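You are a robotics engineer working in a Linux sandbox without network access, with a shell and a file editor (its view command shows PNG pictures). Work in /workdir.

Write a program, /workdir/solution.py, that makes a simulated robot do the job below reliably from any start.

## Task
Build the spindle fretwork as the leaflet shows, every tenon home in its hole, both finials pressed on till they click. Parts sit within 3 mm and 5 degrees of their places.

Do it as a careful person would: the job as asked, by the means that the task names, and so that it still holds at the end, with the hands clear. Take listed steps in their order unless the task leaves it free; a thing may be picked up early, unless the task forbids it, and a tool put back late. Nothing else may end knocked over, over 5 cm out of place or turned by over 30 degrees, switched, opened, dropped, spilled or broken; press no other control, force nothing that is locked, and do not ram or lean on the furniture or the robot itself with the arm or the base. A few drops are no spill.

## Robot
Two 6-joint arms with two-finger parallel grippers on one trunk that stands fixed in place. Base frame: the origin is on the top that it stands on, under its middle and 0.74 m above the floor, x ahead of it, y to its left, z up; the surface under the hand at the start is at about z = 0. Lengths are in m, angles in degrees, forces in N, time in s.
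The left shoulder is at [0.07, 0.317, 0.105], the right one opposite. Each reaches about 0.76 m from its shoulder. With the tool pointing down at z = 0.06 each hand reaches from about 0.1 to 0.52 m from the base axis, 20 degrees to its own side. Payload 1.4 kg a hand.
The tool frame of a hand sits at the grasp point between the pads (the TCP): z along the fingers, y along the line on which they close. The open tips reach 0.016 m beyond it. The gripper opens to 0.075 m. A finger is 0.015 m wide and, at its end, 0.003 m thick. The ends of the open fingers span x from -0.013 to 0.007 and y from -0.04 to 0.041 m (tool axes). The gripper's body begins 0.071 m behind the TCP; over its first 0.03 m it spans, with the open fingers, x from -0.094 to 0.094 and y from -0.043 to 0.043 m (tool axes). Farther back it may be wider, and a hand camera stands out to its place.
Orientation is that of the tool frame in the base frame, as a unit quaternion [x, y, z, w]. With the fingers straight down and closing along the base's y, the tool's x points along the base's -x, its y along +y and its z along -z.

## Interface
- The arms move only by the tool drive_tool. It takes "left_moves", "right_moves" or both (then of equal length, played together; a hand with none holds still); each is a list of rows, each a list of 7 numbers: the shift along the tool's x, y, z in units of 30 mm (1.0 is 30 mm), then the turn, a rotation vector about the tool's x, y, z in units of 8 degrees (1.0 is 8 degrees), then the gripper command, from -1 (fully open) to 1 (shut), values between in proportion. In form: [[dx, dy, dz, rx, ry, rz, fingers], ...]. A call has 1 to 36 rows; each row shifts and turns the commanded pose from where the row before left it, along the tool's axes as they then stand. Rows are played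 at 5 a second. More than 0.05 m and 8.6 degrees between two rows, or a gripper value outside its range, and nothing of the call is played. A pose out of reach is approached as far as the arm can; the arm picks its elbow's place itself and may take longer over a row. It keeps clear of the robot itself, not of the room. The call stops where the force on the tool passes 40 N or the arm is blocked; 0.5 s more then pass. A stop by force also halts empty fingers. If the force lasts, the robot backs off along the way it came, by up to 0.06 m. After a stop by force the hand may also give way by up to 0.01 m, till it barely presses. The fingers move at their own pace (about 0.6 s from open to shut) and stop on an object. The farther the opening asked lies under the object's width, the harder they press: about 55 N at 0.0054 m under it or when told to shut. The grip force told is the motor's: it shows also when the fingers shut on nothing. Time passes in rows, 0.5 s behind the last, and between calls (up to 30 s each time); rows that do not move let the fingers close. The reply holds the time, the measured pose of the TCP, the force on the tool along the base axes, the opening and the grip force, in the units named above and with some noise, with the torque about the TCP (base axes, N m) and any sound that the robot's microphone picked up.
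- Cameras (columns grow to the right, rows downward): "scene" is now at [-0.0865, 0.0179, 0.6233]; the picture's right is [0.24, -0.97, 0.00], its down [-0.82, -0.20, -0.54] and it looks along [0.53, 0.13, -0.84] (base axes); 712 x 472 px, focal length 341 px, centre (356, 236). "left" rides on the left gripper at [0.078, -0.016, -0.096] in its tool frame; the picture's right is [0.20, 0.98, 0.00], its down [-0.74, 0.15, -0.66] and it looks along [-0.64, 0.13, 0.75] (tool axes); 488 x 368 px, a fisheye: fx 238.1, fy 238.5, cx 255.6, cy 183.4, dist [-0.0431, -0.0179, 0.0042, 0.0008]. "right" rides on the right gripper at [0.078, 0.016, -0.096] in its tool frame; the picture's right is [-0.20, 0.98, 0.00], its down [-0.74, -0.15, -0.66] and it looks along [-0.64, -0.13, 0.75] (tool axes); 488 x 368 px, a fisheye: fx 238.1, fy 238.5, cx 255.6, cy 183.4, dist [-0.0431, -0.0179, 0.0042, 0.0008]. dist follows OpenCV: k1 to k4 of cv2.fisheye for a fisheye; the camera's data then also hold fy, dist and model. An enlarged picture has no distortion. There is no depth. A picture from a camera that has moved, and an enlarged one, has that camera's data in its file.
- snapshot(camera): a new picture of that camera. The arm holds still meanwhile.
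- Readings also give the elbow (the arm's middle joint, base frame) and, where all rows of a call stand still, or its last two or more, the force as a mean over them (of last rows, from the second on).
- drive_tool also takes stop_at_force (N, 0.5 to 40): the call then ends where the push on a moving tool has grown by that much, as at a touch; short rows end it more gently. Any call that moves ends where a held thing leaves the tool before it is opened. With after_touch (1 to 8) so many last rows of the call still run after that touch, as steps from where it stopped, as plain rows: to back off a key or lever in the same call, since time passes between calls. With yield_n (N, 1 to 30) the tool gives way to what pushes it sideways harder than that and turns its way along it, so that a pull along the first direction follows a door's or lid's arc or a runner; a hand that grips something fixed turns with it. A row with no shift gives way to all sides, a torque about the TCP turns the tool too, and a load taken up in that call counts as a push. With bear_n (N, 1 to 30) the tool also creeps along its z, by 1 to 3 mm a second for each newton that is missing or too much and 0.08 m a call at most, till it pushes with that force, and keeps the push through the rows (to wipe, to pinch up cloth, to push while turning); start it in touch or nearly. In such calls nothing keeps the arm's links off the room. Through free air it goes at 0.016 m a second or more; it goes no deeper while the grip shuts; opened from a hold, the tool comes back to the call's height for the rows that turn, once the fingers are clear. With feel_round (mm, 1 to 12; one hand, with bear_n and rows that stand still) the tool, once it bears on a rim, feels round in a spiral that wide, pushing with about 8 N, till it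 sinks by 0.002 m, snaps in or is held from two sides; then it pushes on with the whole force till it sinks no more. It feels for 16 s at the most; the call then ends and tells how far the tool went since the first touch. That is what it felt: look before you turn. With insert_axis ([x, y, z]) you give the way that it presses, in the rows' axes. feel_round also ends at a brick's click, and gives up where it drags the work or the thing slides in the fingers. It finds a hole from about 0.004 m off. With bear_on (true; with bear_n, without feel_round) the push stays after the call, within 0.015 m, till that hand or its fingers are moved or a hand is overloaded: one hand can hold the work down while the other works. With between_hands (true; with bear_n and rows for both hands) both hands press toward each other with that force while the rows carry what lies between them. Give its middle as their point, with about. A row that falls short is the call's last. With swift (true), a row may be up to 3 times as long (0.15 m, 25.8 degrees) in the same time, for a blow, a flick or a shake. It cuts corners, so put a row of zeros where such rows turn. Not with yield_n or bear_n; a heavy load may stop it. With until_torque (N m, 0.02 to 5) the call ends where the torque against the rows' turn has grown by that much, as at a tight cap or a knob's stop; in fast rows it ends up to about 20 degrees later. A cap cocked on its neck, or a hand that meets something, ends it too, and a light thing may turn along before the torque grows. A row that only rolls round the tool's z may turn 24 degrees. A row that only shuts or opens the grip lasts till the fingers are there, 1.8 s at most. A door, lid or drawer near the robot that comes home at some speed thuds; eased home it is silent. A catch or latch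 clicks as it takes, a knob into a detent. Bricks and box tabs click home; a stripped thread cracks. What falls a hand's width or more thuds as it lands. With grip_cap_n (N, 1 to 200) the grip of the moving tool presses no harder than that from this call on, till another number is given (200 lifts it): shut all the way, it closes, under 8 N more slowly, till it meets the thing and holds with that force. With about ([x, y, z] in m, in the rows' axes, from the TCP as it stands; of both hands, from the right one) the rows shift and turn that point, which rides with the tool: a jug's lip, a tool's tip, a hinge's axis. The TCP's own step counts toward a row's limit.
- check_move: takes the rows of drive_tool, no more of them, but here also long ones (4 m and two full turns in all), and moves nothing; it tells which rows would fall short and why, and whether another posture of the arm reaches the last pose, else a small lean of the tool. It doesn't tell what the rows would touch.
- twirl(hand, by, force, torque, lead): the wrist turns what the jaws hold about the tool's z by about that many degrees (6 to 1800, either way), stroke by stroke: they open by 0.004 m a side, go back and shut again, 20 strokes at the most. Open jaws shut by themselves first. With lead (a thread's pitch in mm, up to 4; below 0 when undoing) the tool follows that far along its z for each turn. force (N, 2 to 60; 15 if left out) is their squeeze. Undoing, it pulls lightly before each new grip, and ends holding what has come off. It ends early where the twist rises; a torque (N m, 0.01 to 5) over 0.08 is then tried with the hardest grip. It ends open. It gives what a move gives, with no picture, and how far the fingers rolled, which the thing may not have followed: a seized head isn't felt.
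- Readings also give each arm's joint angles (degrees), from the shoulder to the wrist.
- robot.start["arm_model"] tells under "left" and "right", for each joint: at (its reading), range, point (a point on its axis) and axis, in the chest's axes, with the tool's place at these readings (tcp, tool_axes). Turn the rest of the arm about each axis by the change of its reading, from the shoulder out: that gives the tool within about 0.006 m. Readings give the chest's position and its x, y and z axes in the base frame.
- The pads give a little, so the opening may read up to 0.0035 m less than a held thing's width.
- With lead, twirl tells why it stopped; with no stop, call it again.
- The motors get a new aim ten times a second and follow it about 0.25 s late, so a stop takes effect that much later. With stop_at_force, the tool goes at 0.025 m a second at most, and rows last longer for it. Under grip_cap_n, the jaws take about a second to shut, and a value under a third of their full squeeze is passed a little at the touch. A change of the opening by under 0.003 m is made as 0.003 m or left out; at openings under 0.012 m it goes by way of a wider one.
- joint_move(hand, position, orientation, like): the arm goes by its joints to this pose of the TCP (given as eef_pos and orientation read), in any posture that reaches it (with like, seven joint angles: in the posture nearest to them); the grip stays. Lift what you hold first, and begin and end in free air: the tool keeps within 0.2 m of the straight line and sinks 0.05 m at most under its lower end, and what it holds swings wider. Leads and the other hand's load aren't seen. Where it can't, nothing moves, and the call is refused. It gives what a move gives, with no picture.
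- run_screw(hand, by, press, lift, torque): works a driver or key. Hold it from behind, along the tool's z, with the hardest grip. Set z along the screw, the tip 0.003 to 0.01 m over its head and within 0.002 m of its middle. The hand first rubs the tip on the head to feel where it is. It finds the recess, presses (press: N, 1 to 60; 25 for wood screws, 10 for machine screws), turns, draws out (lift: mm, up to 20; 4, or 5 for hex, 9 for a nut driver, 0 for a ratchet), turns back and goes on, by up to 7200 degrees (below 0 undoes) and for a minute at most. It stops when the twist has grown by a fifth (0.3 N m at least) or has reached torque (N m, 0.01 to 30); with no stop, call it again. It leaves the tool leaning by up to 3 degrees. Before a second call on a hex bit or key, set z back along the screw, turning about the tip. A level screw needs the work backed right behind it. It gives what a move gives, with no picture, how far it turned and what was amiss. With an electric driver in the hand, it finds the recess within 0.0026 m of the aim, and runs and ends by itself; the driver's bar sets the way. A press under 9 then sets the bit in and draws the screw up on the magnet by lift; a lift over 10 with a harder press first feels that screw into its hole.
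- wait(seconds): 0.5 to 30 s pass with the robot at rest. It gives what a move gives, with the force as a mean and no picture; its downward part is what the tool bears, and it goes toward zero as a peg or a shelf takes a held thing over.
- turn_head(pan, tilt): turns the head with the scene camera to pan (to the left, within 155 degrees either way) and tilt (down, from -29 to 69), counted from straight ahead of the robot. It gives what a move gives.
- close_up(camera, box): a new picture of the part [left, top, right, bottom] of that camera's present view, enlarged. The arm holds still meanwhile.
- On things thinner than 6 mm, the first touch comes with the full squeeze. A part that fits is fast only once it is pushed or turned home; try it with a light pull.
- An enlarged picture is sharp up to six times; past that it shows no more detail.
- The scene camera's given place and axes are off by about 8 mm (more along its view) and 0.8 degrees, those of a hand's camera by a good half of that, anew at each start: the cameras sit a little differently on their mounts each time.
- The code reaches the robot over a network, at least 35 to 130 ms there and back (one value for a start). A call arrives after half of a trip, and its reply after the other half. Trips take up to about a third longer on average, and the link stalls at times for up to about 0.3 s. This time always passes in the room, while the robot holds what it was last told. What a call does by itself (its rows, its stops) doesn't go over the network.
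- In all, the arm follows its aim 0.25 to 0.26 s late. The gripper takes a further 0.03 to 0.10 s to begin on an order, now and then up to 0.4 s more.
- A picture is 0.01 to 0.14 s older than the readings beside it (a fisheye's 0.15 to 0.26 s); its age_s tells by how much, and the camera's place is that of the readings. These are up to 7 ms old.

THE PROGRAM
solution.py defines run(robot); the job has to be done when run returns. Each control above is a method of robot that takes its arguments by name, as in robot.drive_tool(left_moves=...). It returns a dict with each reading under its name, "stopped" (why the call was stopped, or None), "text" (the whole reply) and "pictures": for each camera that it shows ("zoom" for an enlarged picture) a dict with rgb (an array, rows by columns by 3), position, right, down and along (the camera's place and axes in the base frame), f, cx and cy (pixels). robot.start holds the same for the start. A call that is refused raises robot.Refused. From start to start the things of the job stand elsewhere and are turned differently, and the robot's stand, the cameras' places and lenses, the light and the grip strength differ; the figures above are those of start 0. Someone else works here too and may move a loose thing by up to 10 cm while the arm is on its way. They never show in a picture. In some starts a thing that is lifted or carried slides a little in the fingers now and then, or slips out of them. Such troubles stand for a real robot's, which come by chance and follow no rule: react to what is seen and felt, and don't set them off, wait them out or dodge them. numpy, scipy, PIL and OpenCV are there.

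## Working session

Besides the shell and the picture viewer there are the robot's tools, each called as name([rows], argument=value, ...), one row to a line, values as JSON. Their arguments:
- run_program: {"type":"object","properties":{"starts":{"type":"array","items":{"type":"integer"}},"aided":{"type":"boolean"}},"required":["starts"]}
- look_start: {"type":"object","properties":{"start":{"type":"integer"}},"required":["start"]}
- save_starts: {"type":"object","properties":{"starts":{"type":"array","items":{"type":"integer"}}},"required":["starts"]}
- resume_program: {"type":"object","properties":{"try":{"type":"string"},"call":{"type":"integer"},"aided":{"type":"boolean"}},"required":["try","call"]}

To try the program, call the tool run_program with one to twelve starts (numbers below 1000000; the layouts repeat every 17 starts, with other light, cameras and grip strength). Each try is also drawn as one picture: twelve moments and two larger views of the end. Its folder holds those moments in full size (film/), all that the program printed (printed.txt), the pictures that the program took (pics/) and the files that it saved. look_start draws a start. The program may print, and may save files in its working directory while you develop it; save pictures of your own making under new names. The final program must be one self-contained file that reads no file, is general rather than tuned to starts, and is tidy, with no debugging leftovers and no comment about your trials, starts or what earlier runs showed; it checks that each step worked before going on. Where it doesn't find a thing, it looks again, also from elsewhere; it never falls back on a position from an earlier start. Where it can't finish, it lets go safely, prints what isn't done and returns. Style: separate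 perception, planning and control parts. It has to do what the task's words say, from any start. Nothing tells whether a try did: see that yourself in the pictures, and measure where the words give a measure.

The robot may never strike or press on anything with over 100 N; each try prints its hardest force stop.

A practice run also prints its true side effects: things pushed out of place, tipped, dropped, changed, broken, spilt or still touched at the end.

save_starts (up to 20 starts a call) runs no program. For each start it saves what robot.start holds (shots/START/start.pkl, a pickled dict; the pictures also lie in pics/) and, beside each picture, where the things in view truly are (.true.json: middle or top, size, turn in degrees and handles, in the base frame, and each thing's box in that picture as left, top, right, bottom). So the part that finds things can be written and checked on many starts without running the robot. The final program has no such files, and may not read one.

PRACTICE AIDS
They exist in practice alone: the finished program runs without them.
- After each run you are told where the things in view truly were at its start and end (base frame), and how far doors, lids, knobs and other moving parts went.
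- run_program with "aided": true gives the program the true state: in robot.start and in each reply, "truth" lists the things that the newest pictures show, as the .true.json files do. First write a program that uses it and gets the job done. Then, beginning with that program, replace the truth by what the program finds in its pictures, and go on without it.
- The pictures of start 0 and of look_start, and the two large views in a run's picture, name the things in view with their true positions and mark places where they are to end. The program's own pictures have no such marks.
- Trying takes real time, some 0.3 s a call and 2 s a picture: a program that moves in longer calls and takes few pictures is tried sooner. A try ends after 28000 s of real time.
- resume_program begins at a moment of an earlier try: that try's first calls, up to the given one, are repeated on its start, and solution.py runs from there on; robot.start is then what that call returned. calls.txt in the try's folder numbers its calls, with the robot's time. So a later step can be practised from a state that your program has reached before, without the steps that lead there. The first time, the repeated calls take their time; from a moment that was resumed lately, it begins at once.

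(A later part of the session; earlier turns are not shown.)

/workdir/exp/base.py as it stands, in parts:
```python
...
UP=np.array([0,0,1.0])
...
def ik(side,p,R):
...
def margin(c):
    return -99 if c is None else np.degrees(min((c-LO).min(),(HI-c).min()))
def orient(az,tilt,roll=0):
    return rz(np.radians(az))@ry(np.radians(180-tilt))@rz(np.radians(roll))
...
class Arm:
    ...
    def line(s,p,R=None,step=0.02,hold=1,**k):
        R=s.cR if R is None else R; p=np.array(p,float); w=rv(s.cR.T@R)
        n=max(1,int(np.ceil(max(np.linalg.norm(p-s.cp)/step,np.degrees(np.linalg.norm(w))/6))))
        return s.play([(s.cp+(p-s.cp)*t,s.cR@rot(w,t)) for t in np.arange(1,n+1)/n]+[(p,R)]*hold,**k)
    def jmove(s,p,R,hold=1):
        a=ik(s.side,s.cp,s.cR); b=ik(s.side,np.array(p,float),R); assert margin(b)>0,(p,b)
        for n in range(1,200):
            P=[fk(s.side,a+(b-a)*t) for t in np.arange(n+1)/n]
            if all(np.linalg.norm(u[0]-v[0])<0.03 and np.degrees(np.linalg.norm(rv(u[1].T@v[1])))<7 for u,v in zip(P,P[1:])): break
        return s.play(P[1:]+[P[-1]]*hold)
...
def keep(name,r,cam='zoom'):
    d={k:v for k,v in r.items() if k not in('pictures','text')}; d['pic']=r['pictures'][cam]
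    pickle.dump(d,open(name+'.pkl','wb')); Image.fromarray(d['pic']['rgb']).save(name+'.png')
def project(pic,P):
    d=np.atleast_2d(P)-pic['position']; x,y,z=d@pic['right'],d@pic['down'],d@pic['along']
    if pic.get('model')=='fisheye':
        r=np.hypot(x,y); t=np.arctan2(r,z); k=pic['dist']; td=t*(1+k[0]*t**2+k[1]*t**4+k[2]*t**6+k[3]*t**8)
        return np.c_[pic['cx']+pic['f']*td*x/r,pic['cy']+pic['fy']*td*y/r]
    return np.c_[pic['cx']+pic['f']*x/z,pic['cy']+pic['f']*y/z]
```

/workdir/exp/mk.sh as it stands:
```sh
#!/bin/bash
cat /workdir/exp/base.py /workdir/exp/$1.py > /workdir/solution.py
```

run_program(starts=[0])

```text
start 0: the program ran to its end; ended at 70 s after 56 calls; force stops 0; side effects: none; picture: runs/003_start0/film.png
truly, at the start (base frame, m): wide bottom rail middle [0.311, 0.213, 0.012], turned -89.0 degrees; dark end post middle [0.305, 0.436, 0.097], turned -91.0 degrees; low collar dowel middle [0.186, -0.058, 0.088], turned -87.0 degrees; turned spindle middle [0.437, 0.434, 0.088], turned -91.0 degrees; high collar dowel middle [0.318, -0.051, 0.088], turned -87.0 degrees; turned spindle middle [0.252, -0.055, 0.088], turned -87.0 degrees; low collar dowel middle [0.24, 0.437, 0.088], turned -91.0 degrees; dark end post middle [0.371, 0.435, 0.097], turned -91.0 degrees; drilled ball middle [0.473, 0.51, 0.013], turned 109.0 degrees; drilled ball middle [0.324, -0.166, 0.013], turned 67.0 degrees; drilled ball middle [0.162, 0.085, 0.013], turned 66.0 degrees; narrow top rail middle [0.465, 0.184, 0.009], turned -84.0 degrees; acorn finial middle [0.207, 0.026, 0.012], turned 179.0 degrees; acorn finial middle [0.397, 0.111, 0.012], turned 74.0 degrees; red twenty amp breaker middle [0.38, -0.275,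 0.033], turned -90.0 degrees; yellow twenty five amp breaker middle [0.38, -0.33, 0.033], turned -90.0 degrees
truly, at the end (base frame, m): wide bottom rail middle [0.311, 0.213, 0.012], turned -89.0 degrees; dark end post middle [0.305, 0.436, 0.097], turned -91.0 degrees; low collar dowel middle [0.186, -0.058, 0.088], turned -87.0 degrees; turned spindle middle [0.437, 0.434, 0.088], turned -91.0 degrees; high collar dowel middle [0.318, -0.051, 0.088], turned -87.0 degrees; turned spindle middle [0.252, -0.055, 0.088], turned -87.0 degrees; low collar dowel middle [0.24, 0.437, 0.088], turned -91.0 degrees; dark end post middle [0.371, 0.435, 0.097], turned -91.0 degrees; drilled ball middle [0.473, 0.51, 0.013], turned 109.0 degrees; drilled ball middle [0.324, -0.166, 0.013], turned 67.0 degrees; drilled ball middle [0.162, 0.085, 0.013], turned 66.0 degrees; narrow top rail middle [0.465, 0.184, 0.009], turned -84.0 degrees; acorn finial middle [0.207, 0.026, 0.012], turned 179.0 degrees; acorn finial middle [0.397, 0.111, 0.012], turned 74.0 degrees; red twenty amp breaker middle [0.38, -0.275, 0.033], turned -90.0 degrees; yellow twenty five amp breaker middle [0.38, -0.33, 0.033], turned -90.0 degrees
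.8 -0.1] dp [ 0.1 -0.1  0.3] dR [-0.16  0.   -0.25] F [ 0.7 -0.6 -0.1]
step [0.  1.5 0. ] moved [-0.4  1.6 -0.1] dp [-0.3  0.   0.2] dR [-0.14  0.04  0.01] F [ 1.5 -0.2  1.1]
step [0.  1.5 0. ] moved [0.2 1.1 0.2] dp [-0.1 -0.4  0.4] dR [-0.16 -0.11  0.  ] F [ 0.6 -1.  -0.3]
step [0.  1.5 0. ] moved [0.4 2.2 0.5] dp [0.3 0.3 0.9] dR [-0.22 -0.1  -0.14] F [ 0.9 -0.2  0.1]
step [0.  1.5 0. ] moved [-0.5  1.  -0.6] dp [-0.2 -0.2  0.3] dR [-0.22 -0.1  -0.14] F [0.4 0.1 0.5]
step [0.  1.5 0. ] moved [ 0.   1.3 -0.2] dp [-0.2 -0.4  0.1] dR [-0.1  -0.01 -0.11] F [ 3.1 -0.3  1.1]
step [ 0.  -1.5  0. ] moved [ 0.  -1.2  0.1] dp [-0.2 -0.1  0.2] dR [-0.12 -0.01 -0.36] F [-0.1  0.4 -0.4]
step [ 0.  -1.5  0. ] moved [-0.5 -1.5  0.1] dp [-0.7 -0.1  0.3] dR [-0.18  0.   -0.51] F [-0.2  1.1 -1.2]
step [ 0.  -1.5  0. ] moved [-0.1 -1.3 -0.4] dp [-0.8  0.1 -0.1] dR [-0.12  0.1  -0.62] F [-0.7  1.1 -0.6]
step [ 0.  -1.5  0. ] moved [-0.4 -1.4  0. ] dp [-1.2  0.2 -0.1] dR [-0.12  0.1  -0.62] F [ 0.3  1.5 -0.3]
step [ 0.  -1.5  0. ] moved [-0.5 -1.9 -0.5] dp [-1.7 -0.2 -0.6] dR [-0.04  0.24 -0.46] F [ 0.   0.3 -0.5]
step [ 0.  -1.5  0. ] moved [ 0.  -0.9  0.5] dp [-1.7  0.4 -0.1] dR [-0.16  0.11 -0.51] F [-1.   1.7 -0.9]
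step [0.  0.  1.5] moved [ 0.8 -0.4  1.5] dp [-0.9  0.  -0.1] dR [-0.18  0.   -0.51] F [-1.3  0.1 -0.2]
step [0.  0.  1.5] moved [ 0.4 -0.2  2. ] dp [-0.5 -0.2  0.4] dR [-0.18  0.   -0.51] F [ 0.1  0.2 -0.4]
step [0.  0.  1.5] moved [ 0.5 -0.5  1.4] dp [-0.  -0.7  0.3] dR [-0.2  -0.14 -0.52] F [ 0.1  0.4 -0.5]
step [0.  0.  1.5] moved [-0.3  0.9  1.7] dp [-0.3  0.2  0.5] dR [-0.12 -0.01 -0.36] F [-1.4  0.3 -0.9]
step [0.  0.  1.5] moved [-0.6 -0.5  1.1] dp [-0.9 -0.3  0.1] dR [-0.12 -0.01 -0.36] F [-0.1  0.2 -0.5]
step [0.  0.  1.5] moved [ 0.2 -0.1  2.1] dp [-0.7 -0.4  0.7] dR [-0.18  0.   -0.51] F [-0.7  0.3  0.1]
step [ 0.   0.  -1.5] moved [-0.1  0.3 -1.8] dp [-0.8 -0.1  0.4] dR [-0.18  0.   -0.51] F [ 0.5 -0.5  0.5]
step [ 0.   0.  -1.5] moved [-0.7  0.1 -1.1] dp [-1.5  0.   0.8] dR [-0.04  0.24 -0.46] F [1.5 0.6 1. ]
step [ 0.   0.  -1.5] moved [ 0.2  0.4 -2.2] dp [-1.3  0.4  0.1] dR [-0.04  0.24 -0.46] F [0.5 0.  1.1]
step [ 0.   0.  -1.5] moved [ 0.4  0.4 -1.1] dp [-0.9  0.8  0.5] dR [-0.08  0.25 -0.36] F [ 0.3 -0.7  1.9]
step [ 0.   0.  -1.5] moved [-0.5 -0.8 -2.1] dp [-1.4  0.  -0.1] dR [-0.04  0.24 -0.46] F [1.2 0.3 1.5]
step [ 0.   0.  -1.5] moved [ 0.2  0.4 -1.3] dp [-1.2  0.4  0.1] dR [-0.1   0.1  -0.37] F [ 0.3 -0.9  0.7]
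every row is in reach
```

```bash
cd /workdir; head -82 runs/003_start0/printed.txt | grep -v '^right_\|^chest\|elbow'; cat > exp/mont.py <<'E'
import sys
from PIL import Image
import numpy as np
def mont(files,out,cols=2,gain=1.0,size=None):
    ims=[Image.open(f).convert('RGB') if isinstance(f,str) else Image.fromarray(f) for f in files]
    if size: ims=[i.resize((size,int(size*i.height/i.width))) for i in ims]
    w=max(i.width for i in ims); h=max(i.height for i in ims); rows=(len(ims)+cols-1)//cols
    W=Image.new('RGB',(w*cols,h*rows))
    for j,im in enumerate(ims): W.paste(im,((j%cols)*w,(j//cols)*h))
    a=np.asarray(W)/255.
    Image.fromarray((a**(1/gain)*255).astype(np.uint8)).save(out)
if __name__=='__main__':
    d=sys.argv[1]; mont([f'{d}/{n}.png' for n in sys.argv[4:]],'/workdir/pics/m.png',int(sys.argv[2]),float(sys.argv[3]))
E
python3 exp/mont.py runs/003_start0 2 1.3 L0 L1 L2 L3 S0 S1
```

```text
clock: 1.2
left_eef_pos: [0.1589, 0.5384, 0.1386]
left_orientation: [-0.002, 1.0, 0.003, 0.0]
left_ft_force: [0.0, 1.1, -0.7]
left_mean force: [0.06, -0.18, 0.06]
left_wrist_torque: [0.0, 0.02, -0.02]
left_finger_gap: 0.0751
left_grip_force: 0.1
left_joint angles: [-59.0, 1.1, 0.0, 100.4, 78.3, 90.2, -58.8]
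left joints allow a turn about the tool's z of: [50.0, -190.0]
head pan, tilt: [13.7, 57.0]
[] dp [-0.1  0.1  0. ] dR [0. 0. 0.] F [ 0.   1.1 -0.7]
dp [-0.1  0.1  0. ] dR [0. 0. 0.] F [ 0.6 -0.2 -0.4] 2.4
dp [-0.1  0.1  0.1] dR [0. 0. 0.] F [-1.2  0.2 -0.4] 3.6
dp [-0.1  0.1 -0.2] dR [-0.16  0.3  -0.15] F [ 0.8  0.6 -0.1] 6.9 clock: 6.9
left_eef_pos: [0.1999, 0.5501, 0.2998]
left_orientation: [-0.461, 0.802, 0.191, 0.329]
left_ft_force: [0.8, 0.6, -0.1]
left_mean force: [-0.17, -0.15, -0.56]
left_wrist_torque: [0.04, 0.0, 0.0]
left_finger_gap: 0.0751
left_grip_force: 0.2
left_joint angles: [-60.9, -17.2, 0.0, 86.1, 66.4, 89.5, -0.9]
left joints allow a turn about the tool's z of: [120.0, -120.0]
head pan, tilt: [13.7, 57.0]
still dp [-0.1  0.1 -0.2] dR [-0.16  0.3  -0.15] F [ 0.1  0.7 -0.9] 8.1
still dp [-0.1  0.1 -0.1] dR [-0.16  0.3  -0.15] F [ 0.3  0.2 -0.5] 9.3
still dp [-0.1  0.1 -0.1] dR [-0.16  0.3  -0.15] F [ 1.  -0.1 -0.4] 10.5
dp [-0.2 -0.4  0.7] dR [-0.12 -0.01 -0.36] F [ 0.6 -0.1  0.6] 14.6
dp [-0.7 -0.6  1. ] dR [-0.16  0.11 -0.51] F [ 1.7 -0.2  0.6] 16.8
still dp [-0.8 -0.6  0.9] dR [-0.16  0.11 -0.51] F [0.5 0.2 0.6] 18.0
still dp [-0.8 -0.6  0.9] dR [-0.16  0.11 -0.51] F [ 1.3 -0.5  1.1] 19.2
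still dp [-0.8 -0.6  0.8] dR [-0.16  0.11 -0.51] F [1.2 0.6 0.8] 20.4
wait dp [-0.9 -0.6  0.7] dR [-0.1   0.25 -0.61] F [0.3 0.2 0.3]
step [1.5 0.  0. ] moved [ 1.3  0.4 -0.2] dp [-1.1 -0.2  0.5] dR [-0.08  0.25 -0.36] F [ 0.5  1.  -1.4]
step [1.5 0.  0. ] moved [ 1.   0.3 -0.7] dp [-1.6  0.1 -0.2] dR [-0.02  0.24 -0.21] F [-0.6 -0.6 -2. ]
step [1.5 0.  0. ] moved [ 1.6 -0.1  0. ] dp [-1.5  0.  -0.2] dR [-0.06  0.24 -0.1 ] F [-1.3  0.  -0.5]
step [1.5 0.  0. ] moved [ 2.2  0.4 -0.3] dp [-0.8  0.4 -0.5] dR [-0.06  0.24 -0.1 ] F [-0.4  0.9 -0.2]
step [1.5 0.  0. ] moved [ 0.4 -0.2  0.2] dp [-1.9  0.2 -0.3] dR [-0.06  0.24 -0.1 ] F [ 0.  -0.5 -0.3]
step [1.5 0.  0. ] moved [ 2.1  0.  -0.1] dp [-1.3  0.2 -0.4] dR [-0.12  0.15  0.01] F [0.5 0.4 0.2]
step [-1.5  0.   0. ] moved [-0.7 -0.1  1. ] dp [-0.5  0.1  0.6] dR [-0.21  0.01 -0.15] F [0.9 0.3 0.1]
step [-1.5  0.   0. ] moved [-1.4  0.5 -0.8] dp [-0.4  0.6 -0.2] dR [-0.21  0.01 -0.15] F [ 2.2 -0.7  0.2]
step [-1.5  0.   0. ] moved [-1.4 -0.6  0.2] dp [-0.3  0.  -0. ] dR [-0.12 -0.01 -0.36] F [1.8 0.1 0.3]
step [-1.5  0.   0. ] moved [-1.3  0.5  0.7] dp [-0.1  0.5  0.7] dR [-0.12 -0.01 -0.36] F [0.9 0.4 0.6]
step [-1.5  0.   0. ] moved [-1.2 -0.9  0.2] dp [ 0.2 -0.4  0.9] dR [-0.18  0.   -0.51] F [ 1.2 -0.2  1.4]
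step [-1.5  0.   0. ] moved [-1.5  0.  -0.5] dp [ 0.2 -0.4  0.4] dR [-0.2  -0.14 -0.52] F [1.6 0.4 1.1]
step [0.  1.5 0. ] moved [-0.1  1.8 -0.1] dp [ 0.1 -0.1  0.3] dR [-0.16  0.   -0.25] F [ 0.7 -0.6 -0.1]
step [0.  1.5 0. ] moved [-0.4  1.6 -0.1] dp [-0.3  0.   0.2] dR [-0.14  0.04  0.01] F [ 1.5 -0.2  1.1]
step [0.  1.5 0. ] moved [0.2 1.1 0.2] dp [-0.1 -0.4  0.4] dR [-0.16 -0.11  0.  ] F [ 0.6 -1.  -0.3]
step [0.  1.5 0. ] moved [0.4 2.2 0.5] dp [0.3 0.3 0.9] dR [-0.22 -0.1  -0.14] F [ 0.9 -0.2  0.1]
step [0.  1.5 0. ] moved [-0.5  1.  -0.6] dp [-0.2 -0.2  0.3] dR [-0.22 -0.1  -0.14] F [0.4 0.1 0.5]
step [0.  1.5 0. ] moved [ 0.   1.3 -0.2] dp [-0.2 -0.4  0.1] dR [-0.1  -0.01 -0.11] F [ 3.1 -0.3  1.1]
step [ 0.  -1.5  0. ] moved [ 0.  -1.2  0.1] dp [-0.2 -0.1  0.2] dR [-0.12 -0.01 -0.36] F [-0.1  0.4 -0.4]
step [ 0.  -1.5  0. ] moved [-0.5 -1.5  0.1] dp [-0.7 -0.1  0.3] dR [-0.18  0.   -0.51] F [-0.2  1.1 -1.2]
step [ 0.  -1.5  0. ] moved [-0.1 -1.3 -0.4] dp [-0.8  0.1 -0.1] dR [-0.12  0.1  -0.62] F [-0.7  1.1 -0.6]
step [ 0.  -1.5  0. ] moved [-0.4 -1.4  0. ] dp [-1.2  0.2 -0.1] dR [-0.12  0.1  -0.62] F [ 0.3  1.5 -0.3]
step [ 0.  -1.5  0. ] moved [-0.5 -1.9 -0.5] dp [-1.7 -0.2 -0.6] dR [-0.04  0.24 -0.46] F [ 0.   0.3 -0.5]
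step [ 0.  -1.5  0. ] moved [ 0.  -0.9  0.5] dp [-1.7  0.4 -0.1] dR [-0.16  0.11 -0.51] F [-1.   1.7 -0.9]
```

View /workdir/pics/m.png

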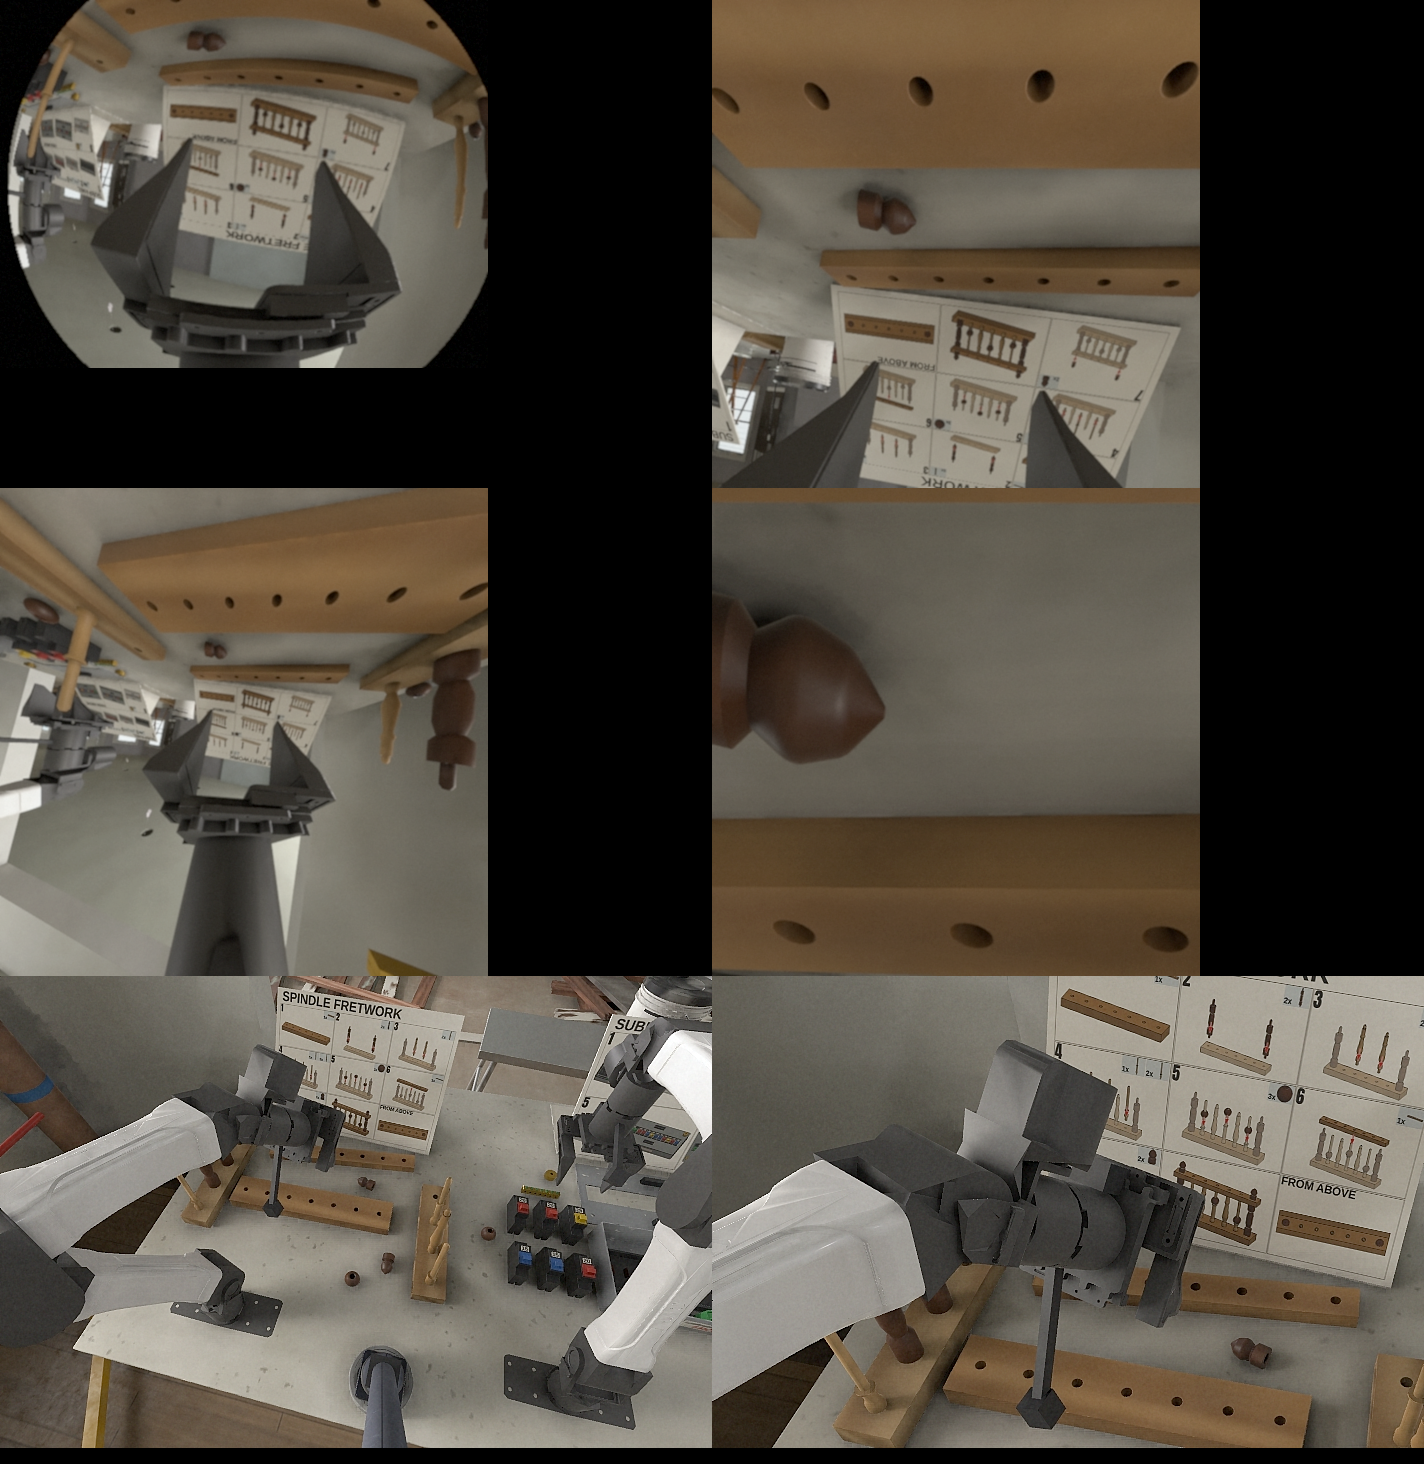

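```bash
cd /workdir/exp; cat >> base.py <<'E'
def zoom(robot,arm,cam,P,half,name=None):
    pic=campose(robot,arm,cam)
    u=project(pic,np.array(P,float))[0]; h=half*pic['f']/np.linalg.norm(np.array(P)-pic['position'])
    H,W=robot.start['pictures'][cam]['rgb'].shape[:2]
    box=[float(u[0]-h),float(u[1]-h),float(u[0]+h),float(u[1]+h)]
    try: r=robot.close_up(camera=cam,box=box)
    except robot.Refused as e:
        print('refused',box,e); return None
    p=r['pictures']['zoom']; print(name,np.round(box),p['f'],p['cx'],p['cy'],p['rgb'].shape)
    if name: keep(name,r)
    return p
def campose(robot,arm,cam):
    p=dict(robot.start['pictures'][cam])
    if cam=='scene': return p
    R0=Rotation.from_quat(robot.start[cam+'_orientation']).as_matrix(); T=arm.R@R0.T
    p['position']=arm.p+T@(p['position']-robot.start[cam+'_eef_pos'])
    for k in('right','down','along'): p[k]=T@p[k]
    return p
E
cat > e2.py <<'E'
def run(robot):
    L=Arm(robot,'left'); Rr=Arm(robot,'right')
    L.jmove([0.2,0.55,0.30],orient(60,45))
    L.jmove([0.33,0.3,0.30],orient(0,45))
    L.jmove([0.30,0.30,0.17],orient(50,45),hold=3)
    keep('L0',robot.snapshot(camera='left'),'left')
    zoom(robot,L,'left',[0.305,0.436,0.1],0.11,'post')
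    zoom(robot,L,'left',[0.305,0.436,0.155],0.04,'post_t')
    zoom(robot,L,'left',[0.305,0.436,0.05],0.04,'post_b')
    zoom(robot,L,'left',[0.437,0.434,0.1],0.10,'spin')
    zoom(robot,L,'left',[0.437,0.434,0.15],0.03,'spin_t')
    zoom(robot,L,'left',[0.24,0.437,0.1],0.10,'low')
    zoom(robot,L,'left',[0.24,0.437,0.155],0.03,'low_t')
    zoom(robot,L,'left',[0.24,0.437,0.045],0.03,'low_b')
    L.jmove([0.33,0.3,0.30],orient(0,45))
    L.jmove([0.33,0.1,0.30],orient(-50,45))
    L.jmove([0.27,0.06,0.17],orient(-70,45),hold=3)
    zoom(robot,L,'left',[0.318,-0.051,0.1],0.10,'high')
    zoom(robot,L,'left',[0.252,-0.055,0.1],0.10,'spin2')
    zoom(robot,L,'left',[0.207,0.026,0.012],0.03,'fin')
    zoom(robot,L,'left',[0.162,0.085,0.013],0.03,'ball')
    zoom(robot,L,'scene',[0.162,0.085,0.013],0.03,'balls')
    zoom(robot,L,'scene',[0.397,0.111,0.012],0.03,'fins')
    Rr.jmove([0.3,-0.3,0.3],orient(0,45))
    Rr.jmove([0.22,-0.16,0.26],orient(80,60),hold=3)
    zoom(robot,Rr,'right',L.p+L.R@[0,0,-0.07],0.15,'grip1')
    L.line(L.cp+[0,0,0.13])
    L.jmove([0.36,0.1,0.30],orient(0,60),hold=3)
    zoom(robot,Rr,'right',L.p+L.R@[0,0,-0.07],0.15,'grip2')
    zoom(robot,Rr,'right',L.p+L.R@[0,0,-0.03],0.06,'grip3')
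    zoom(robot,L,'scene',L.p+L.R@[0,0,-0.05],0.1,'grip4')
    zoom(robot,L,'left',L.p,0.06,'grip5')
    L.grip=1; L.line(L.cp,hold=5)
    zoom(robot,L,'left',L.p,0.04,'grip6')
    zoom(robot,L,'scene',L.p+L.R@[0,0,-0.05],0.1,'grip7')
E
./mk.sh e2; python3 -c "
from base import *
for p,o in [([0.30,0.30,0.17],orient(50,45)),([0.27,0.06,0.17],orient(-70,45)),([0.36,0.1,0.30],orient(0,60))]: print(margin(ik('left',np.array(p),o)))
print(margin(ik('right',np.array([0.22,-0.16,0.26]),orient(80,60))))"
```

```text
22.105071960429882
48.98674593359624
36.54991916449377
12.537427439527404
```

run_program(starts=[0])

```text
start 0: the program ran to its end; ended at 36 s after 33 calls; force stops 0; side effects: none; picture: runs/004_start0/film.png
truly, at the start (base frame, m): wide bottom rail middle [0.311, 0.213, 0.012], turned -89.0 degrees; dark end post middle [0.305, 0.436, 0.097], turned -91.0 degrees; low collar dowel middle [0.186, -0.058, 0.088], turned -87.0 degrees; turned spindle middle [0.437, 0.434, 0.088], turned -91.0 degrees; high collar dowel middle [0.318, -0.051, 0.088], turned -87.0 degrees; turned spindle middle [0.252, -0.055, 0.088], turned -87.0 degrees; low collar dowel middle [0.24, 0.437, 0.088], turned -91.0 degrees; dark end post middle [0.371, 0.435, 0.097], turned -91.0 degrees; drilled ball middle [0.473, 0.51, 0.013], turned 109.0 degrees; drilled ball middle [0.324, -0.166, 0.013], turned 67.0 degrees; drilled ball middle [0.162, 0.085, 0.013], turned 66.0 degrees; narrow top rail middle [0.465, 0.184, 0.009], turned -84.0 degrees; acorn finial middle [0.207, 0.026, 0.012], turned 179.0 degrees; acorn finial middle [0.397, 0.111, 0.012], turned 74.0 degrees; red twenty amp breaker middle [0.38, -0.275, 0.033], turned -90.0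 degrees; yellow twenty five amp breaker middle [0.38, -0.33, 0.033], turned -90.0 degrees
truly, at the end (base frame, m): wide bottom rail middle [0.311, 0.213, 0.012], turned -89.0 degrees; dark end post middle [0.305, 0.436, 0.097], turned -91.0 degrees; low collar dowel middle [0.186, -0.058, 0.088], turned -87.0 degrees; turned spindle middle [0.437, 0.434, 0.088], turned -91.0 degrees; high collar dowel middle [0.318, -0.051, 0.088], turned -87.0 degrees; turned spindle middle [0.252, -0.055, 0.088], turned -87.0 degrees; low collar dowel middle [0.24, 0.437, 0.088], turned -91.0 degrees; dark end post middle [0.371, 0.435, 0.097], turned -91.0 degrees; drilled ball middle [0.473, 0.51, 0.013], turned 109.0 degrees; drilled ball middle [0.324, -0.166, 0.013], turned 67.0 degrees; drilled ball middle [0.162, 0.085, 0.013], turned 66.0 degrees; narrow top rail middle [0.465, 0.184, 0.009], turned -84.0 degrees; acorn finial middle [0.207, 0.026, 0.012], turned 179.0 degrees; acorn finial middle [0.397, 0.111, 0.012], turned 74.0 degrees; blue fifteen amp breaker middle [0.265, -0.22, 0.033], turned -90.0 degrees; blue fifteen amp breaker middle [0.265, -0.275, 0.033], turned -90.0 degrees
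post [226.  35. 425. 233.] 370.3 53.9 383.9 (488, 488, 3)
post_t [283. 146. 359. 222.] 1371.4 -158.5 240.2 (488, 488, 3)
post_b [294.  61. 361. 128.] 1241.9 -199.2 785.6 (488, 488, 3)
spin [156.  62. 303. 209.] 668.5 337.7 410.6 (488, 488, 3)
spin_t [201. 149. 246. 194.] 1820.5 496.4 335.0 (488, 488, 3)
low [290.  43. 477. 230.] 197.7 63.8 423.9 (488, 488, 3)
low_t [352. 160. 410. 219.] 1342.5 -577.5 201.5 (488, 488, 3)
low_b [356.  65. 407. 116.] 1188.4 -557.5 837.9 (488, 488, 3)
high [163.  32. 347. 216.] 489.3 245.4 408.5 (488, 488, 3)
spin2 [ 98.  11. 294. 206.] 353.2 411.6 446.4 (488, 488, 3)
refused [167.4001494721987, -46.24452659071663, 231.1424200595214, 17.49774399660605] -46.24452659071663 is not a number from 0 to 368
refused [133.0182009879599, -106.1354578800952, 205.55893696941413, -33.59472189864095] -106.1354578800952 is not a number from 0 to 368
balls [337. 281. 368. 312.] 5209.5 407.2 -693.5 (472, 712, 3)
fins [353. 188. 379. 214.] 5456.8 188.8 793.6 (472, 712, 3)
grip1 [188.  32. 369. 214.] 484.6 172.3 418.9 (488, 488, 3)
grip2 [175. 108. 351. 283.] 581.2 220.7 207.4 (488, 488, 3)
grip3 [208. 152. 276. 221.] 1646.7 341.4 224.5 (488, 488, 3)
grip4 [299.  38. 434. 172.] 1197.7 319.1 696.1 (472, 712, 3)
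grip5 [141.  63. 369. 292.] 408.0 245.5 259.6 (488, 488, 3)
grip6 [179. 101. 331. 254.] 697.8 246.1 264.6 (488, 488, 3)
grip7 [299.  38. 433. 172.] 1197.7 320.0 696.4 (472, 712, 3)
```

```bash
cd /workdir; python3 exp/mont.py runs/004_start0 3 1.4 post post_t post_b spin2 spin_t low_t low_b high low; cp pics/m.png pics/m1.png;  python3 exp/mont.py runs/004_start0 3 1.6 grip1 grip2 grip3 grip5 grip6 grip4 balls fins grip7
```

```text
(no output)
```

View /workdir/pics/m1.png

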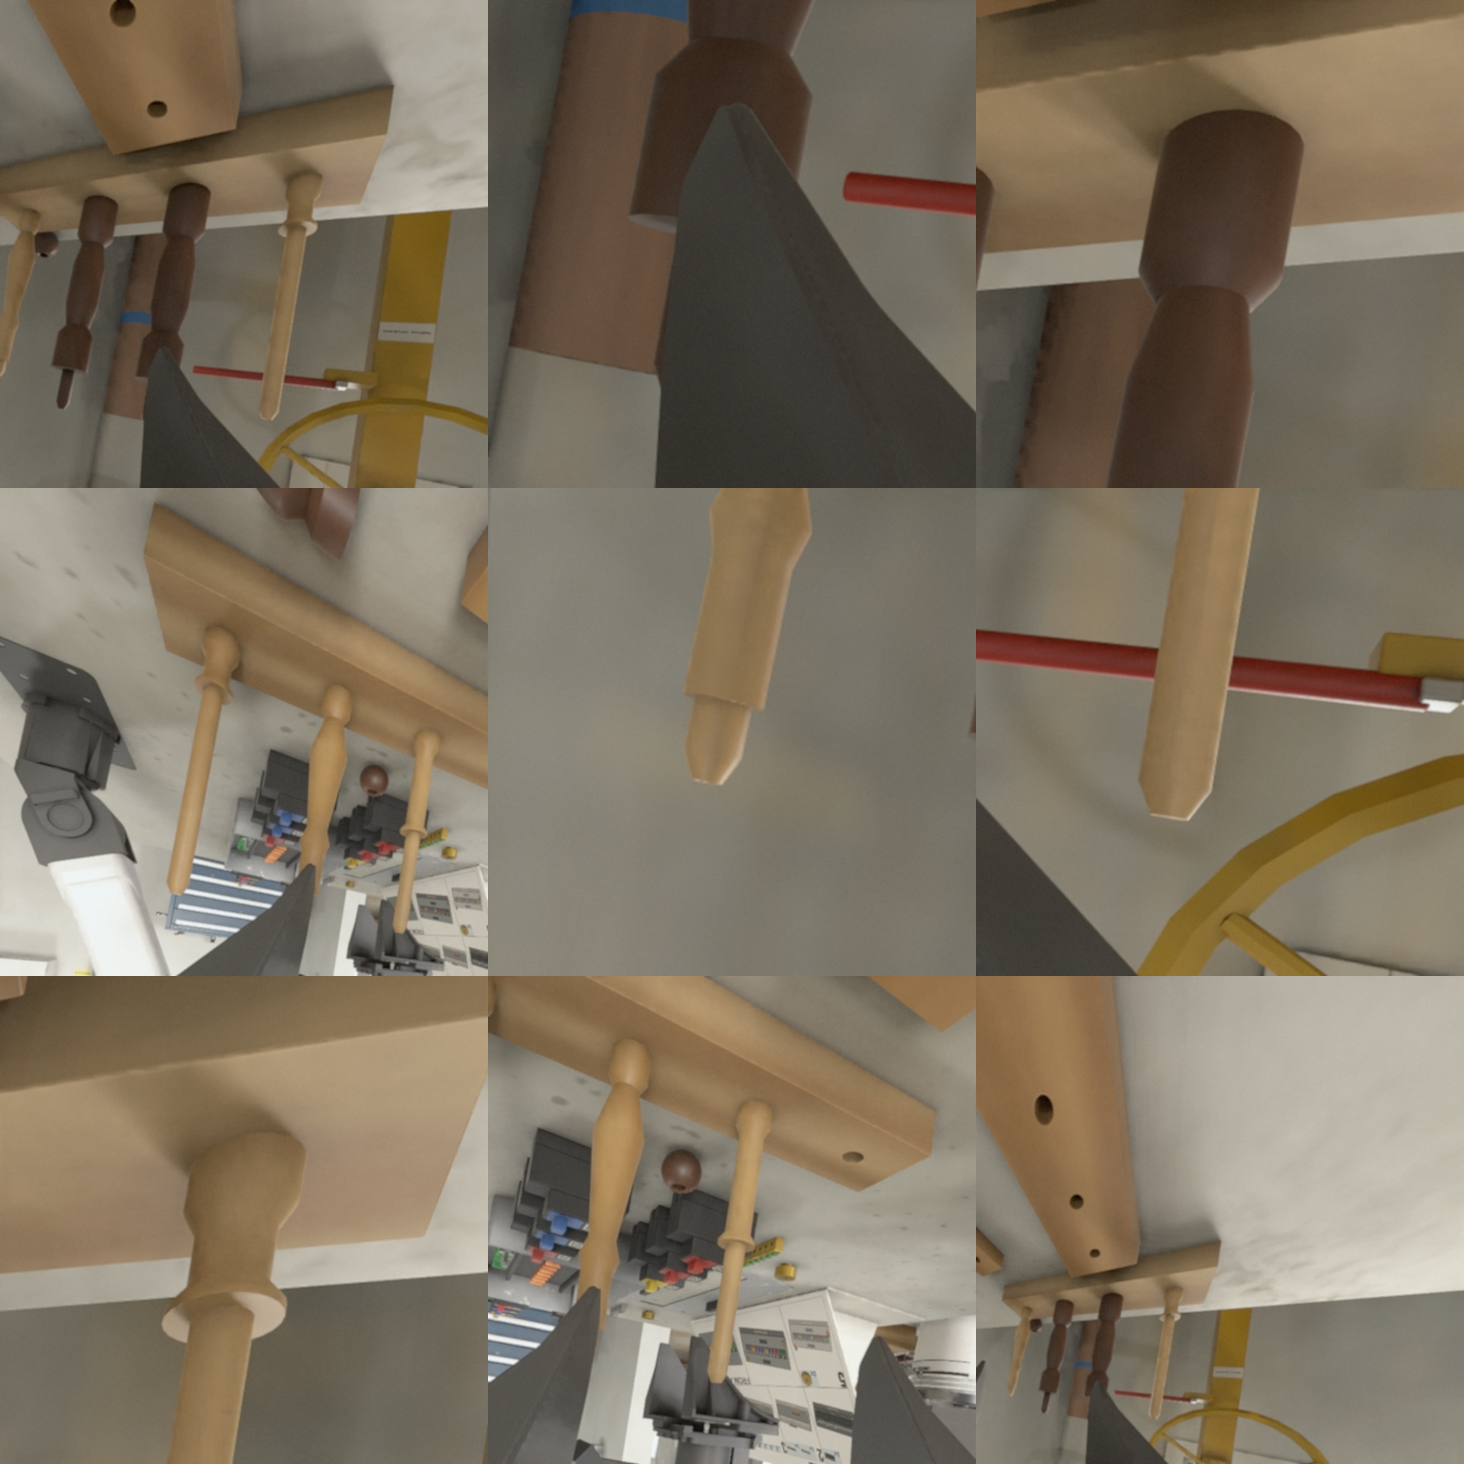

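View /workdir/pics/m.png

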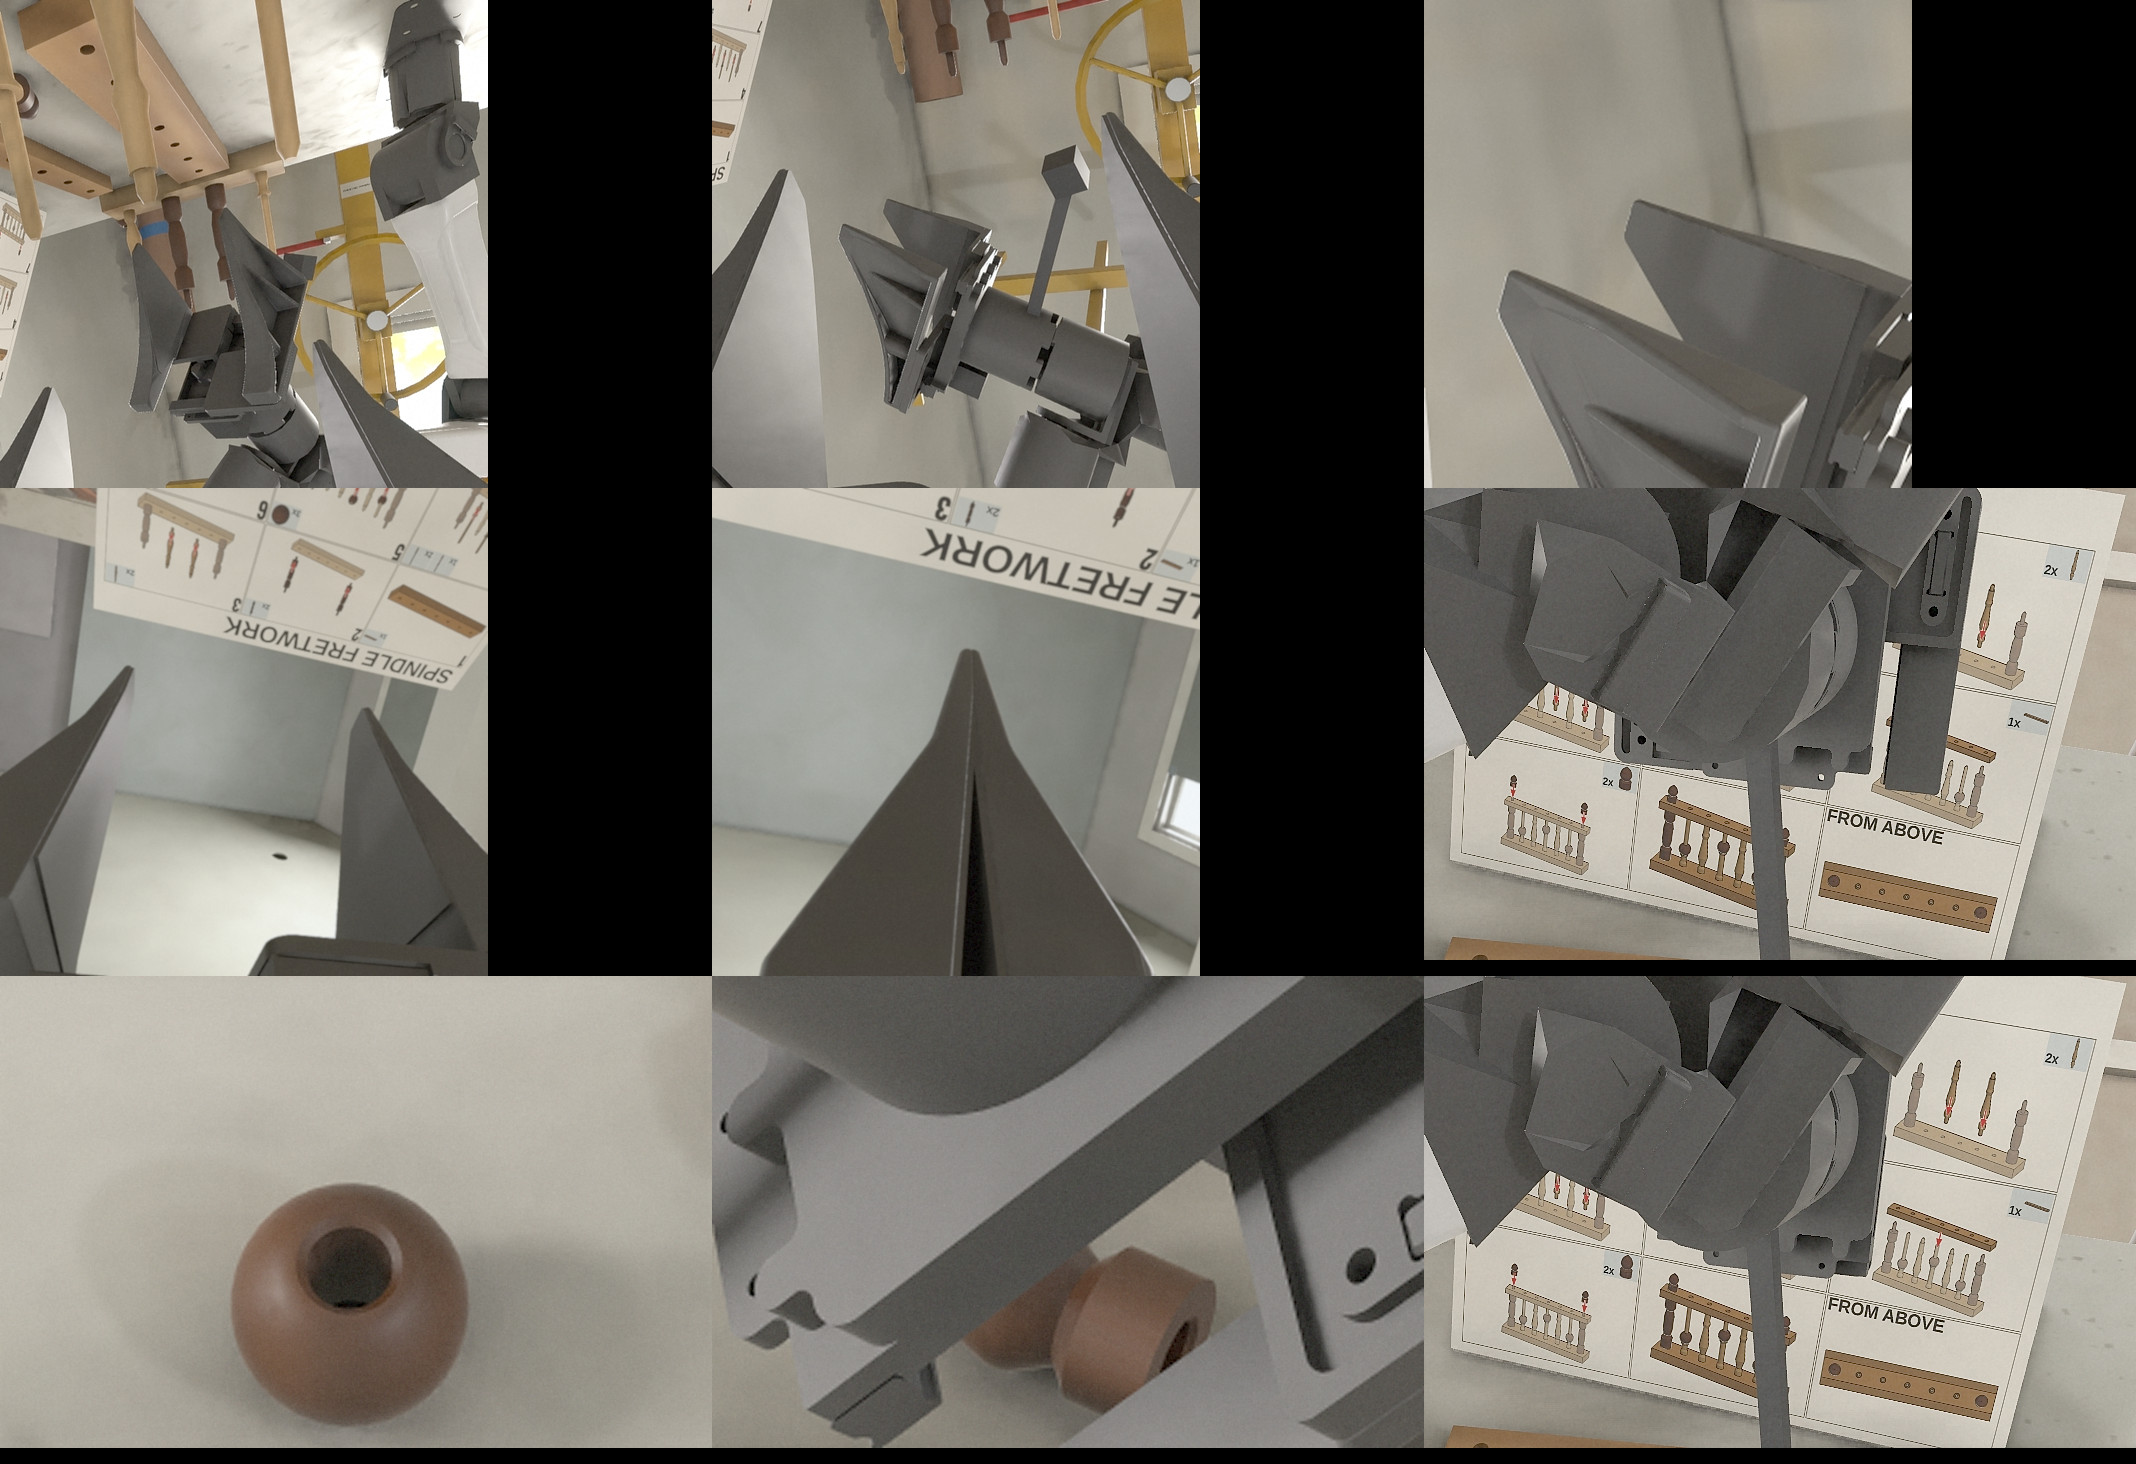

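```bash
cd /workdir
cd exp; cat > rect.py <<'E'
from base import *
import json,cv2
def load(path):
    if path.endswith('.pkl'): return pickle.load(open(path,'rb'))['pic']
    p={k:(np.array(v) if isinstance(v,list) else v) for k,v in json.load(open(path[:-4]+'.json')).items()}
    p['rgb']=np.asarray(Image.open(path).convert('RGB')); return p
def rectify(p,o,u,v,ur,vr,res):
    U,V=np.meshgrid(np.arange(*ur,res),np.arange(*vr,res))
    P=np.array(o)+U.reshape(-1,1)*u+V.reshape(-1,1)*v
    q=project(p,P).astype(np.float32).reshape(*U.shape,2)
    return cv2.remap(p['rgb'],q[...,0],q[...,1],cv2.INTER_CUBIC)
E
python3 - <<'E'
from rect import *
p=load('../runs/002_start0/pics/008_zoom.png')
a=np.radians(-89); u=np.array([np.cos(a),np.sin(a),0]); v=np.cross(u,UP)
A=rectify(p,[0.311,0.213,0.024],u,v,(-0.2,0.2),(-0.05,0.06),0.00025)
a=np.radians(-84); u=np.array([np.cos(a),np.sin(a),0]); v=np.cross(u,UP)
B=rectify(p,[0.465,0.184,0.018],u,v,(-0.2,0.2),(-0.04,0.05),0.00025)
for I in (A,B):
    g=cv2.GaussianBlur(I[...,0],(0,0),1.5); m=(g<0.55*cv2.medianBlur(g,101)).astype(np.uint8)
    n,l,s,c=cv2.connectedComponentsWithStats(m)
    for i in range(1,n):
        if 500<s[i,4]<3000 and s[i,2]<60: print(np.round(c[i]*0.25,1),s[i,2:4]*0.25)
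Image.fromarray(((np.vstack([A,B])/255.)**0.6*255).astype(np.uint8)).save('../pics/m.png')
E
```

```text
[378.1  71.1] [ 4.75 43.25]
[350.9  64.9] [10.5 10.5]
[153.4  65.5] [10.5 10.5]
[202.8  65.3] [10.25 10.5 ]
[252.2  65.3] [10.25 10.25]
[301.5  65.1] [10.25 10.5 ]
[104.   65.6] [10.75 10.5 ]
[54.5 65.9] [10.25 10.  ]
[378.2 102.4] [ 3.75 16.  ]
[297.9  58.2] [10.5 11. ]
[347.2  58. ] [10.5  10.75]
[248.5  58.4] [10.25 11.  ]
[150.   58.9] [10.75 11.  ]
[199.3  58.6] [11.   10.75]
[51.4 59.4] [10.75 10.5 ]
[100.7  59.2] [10.75 10.75]
```

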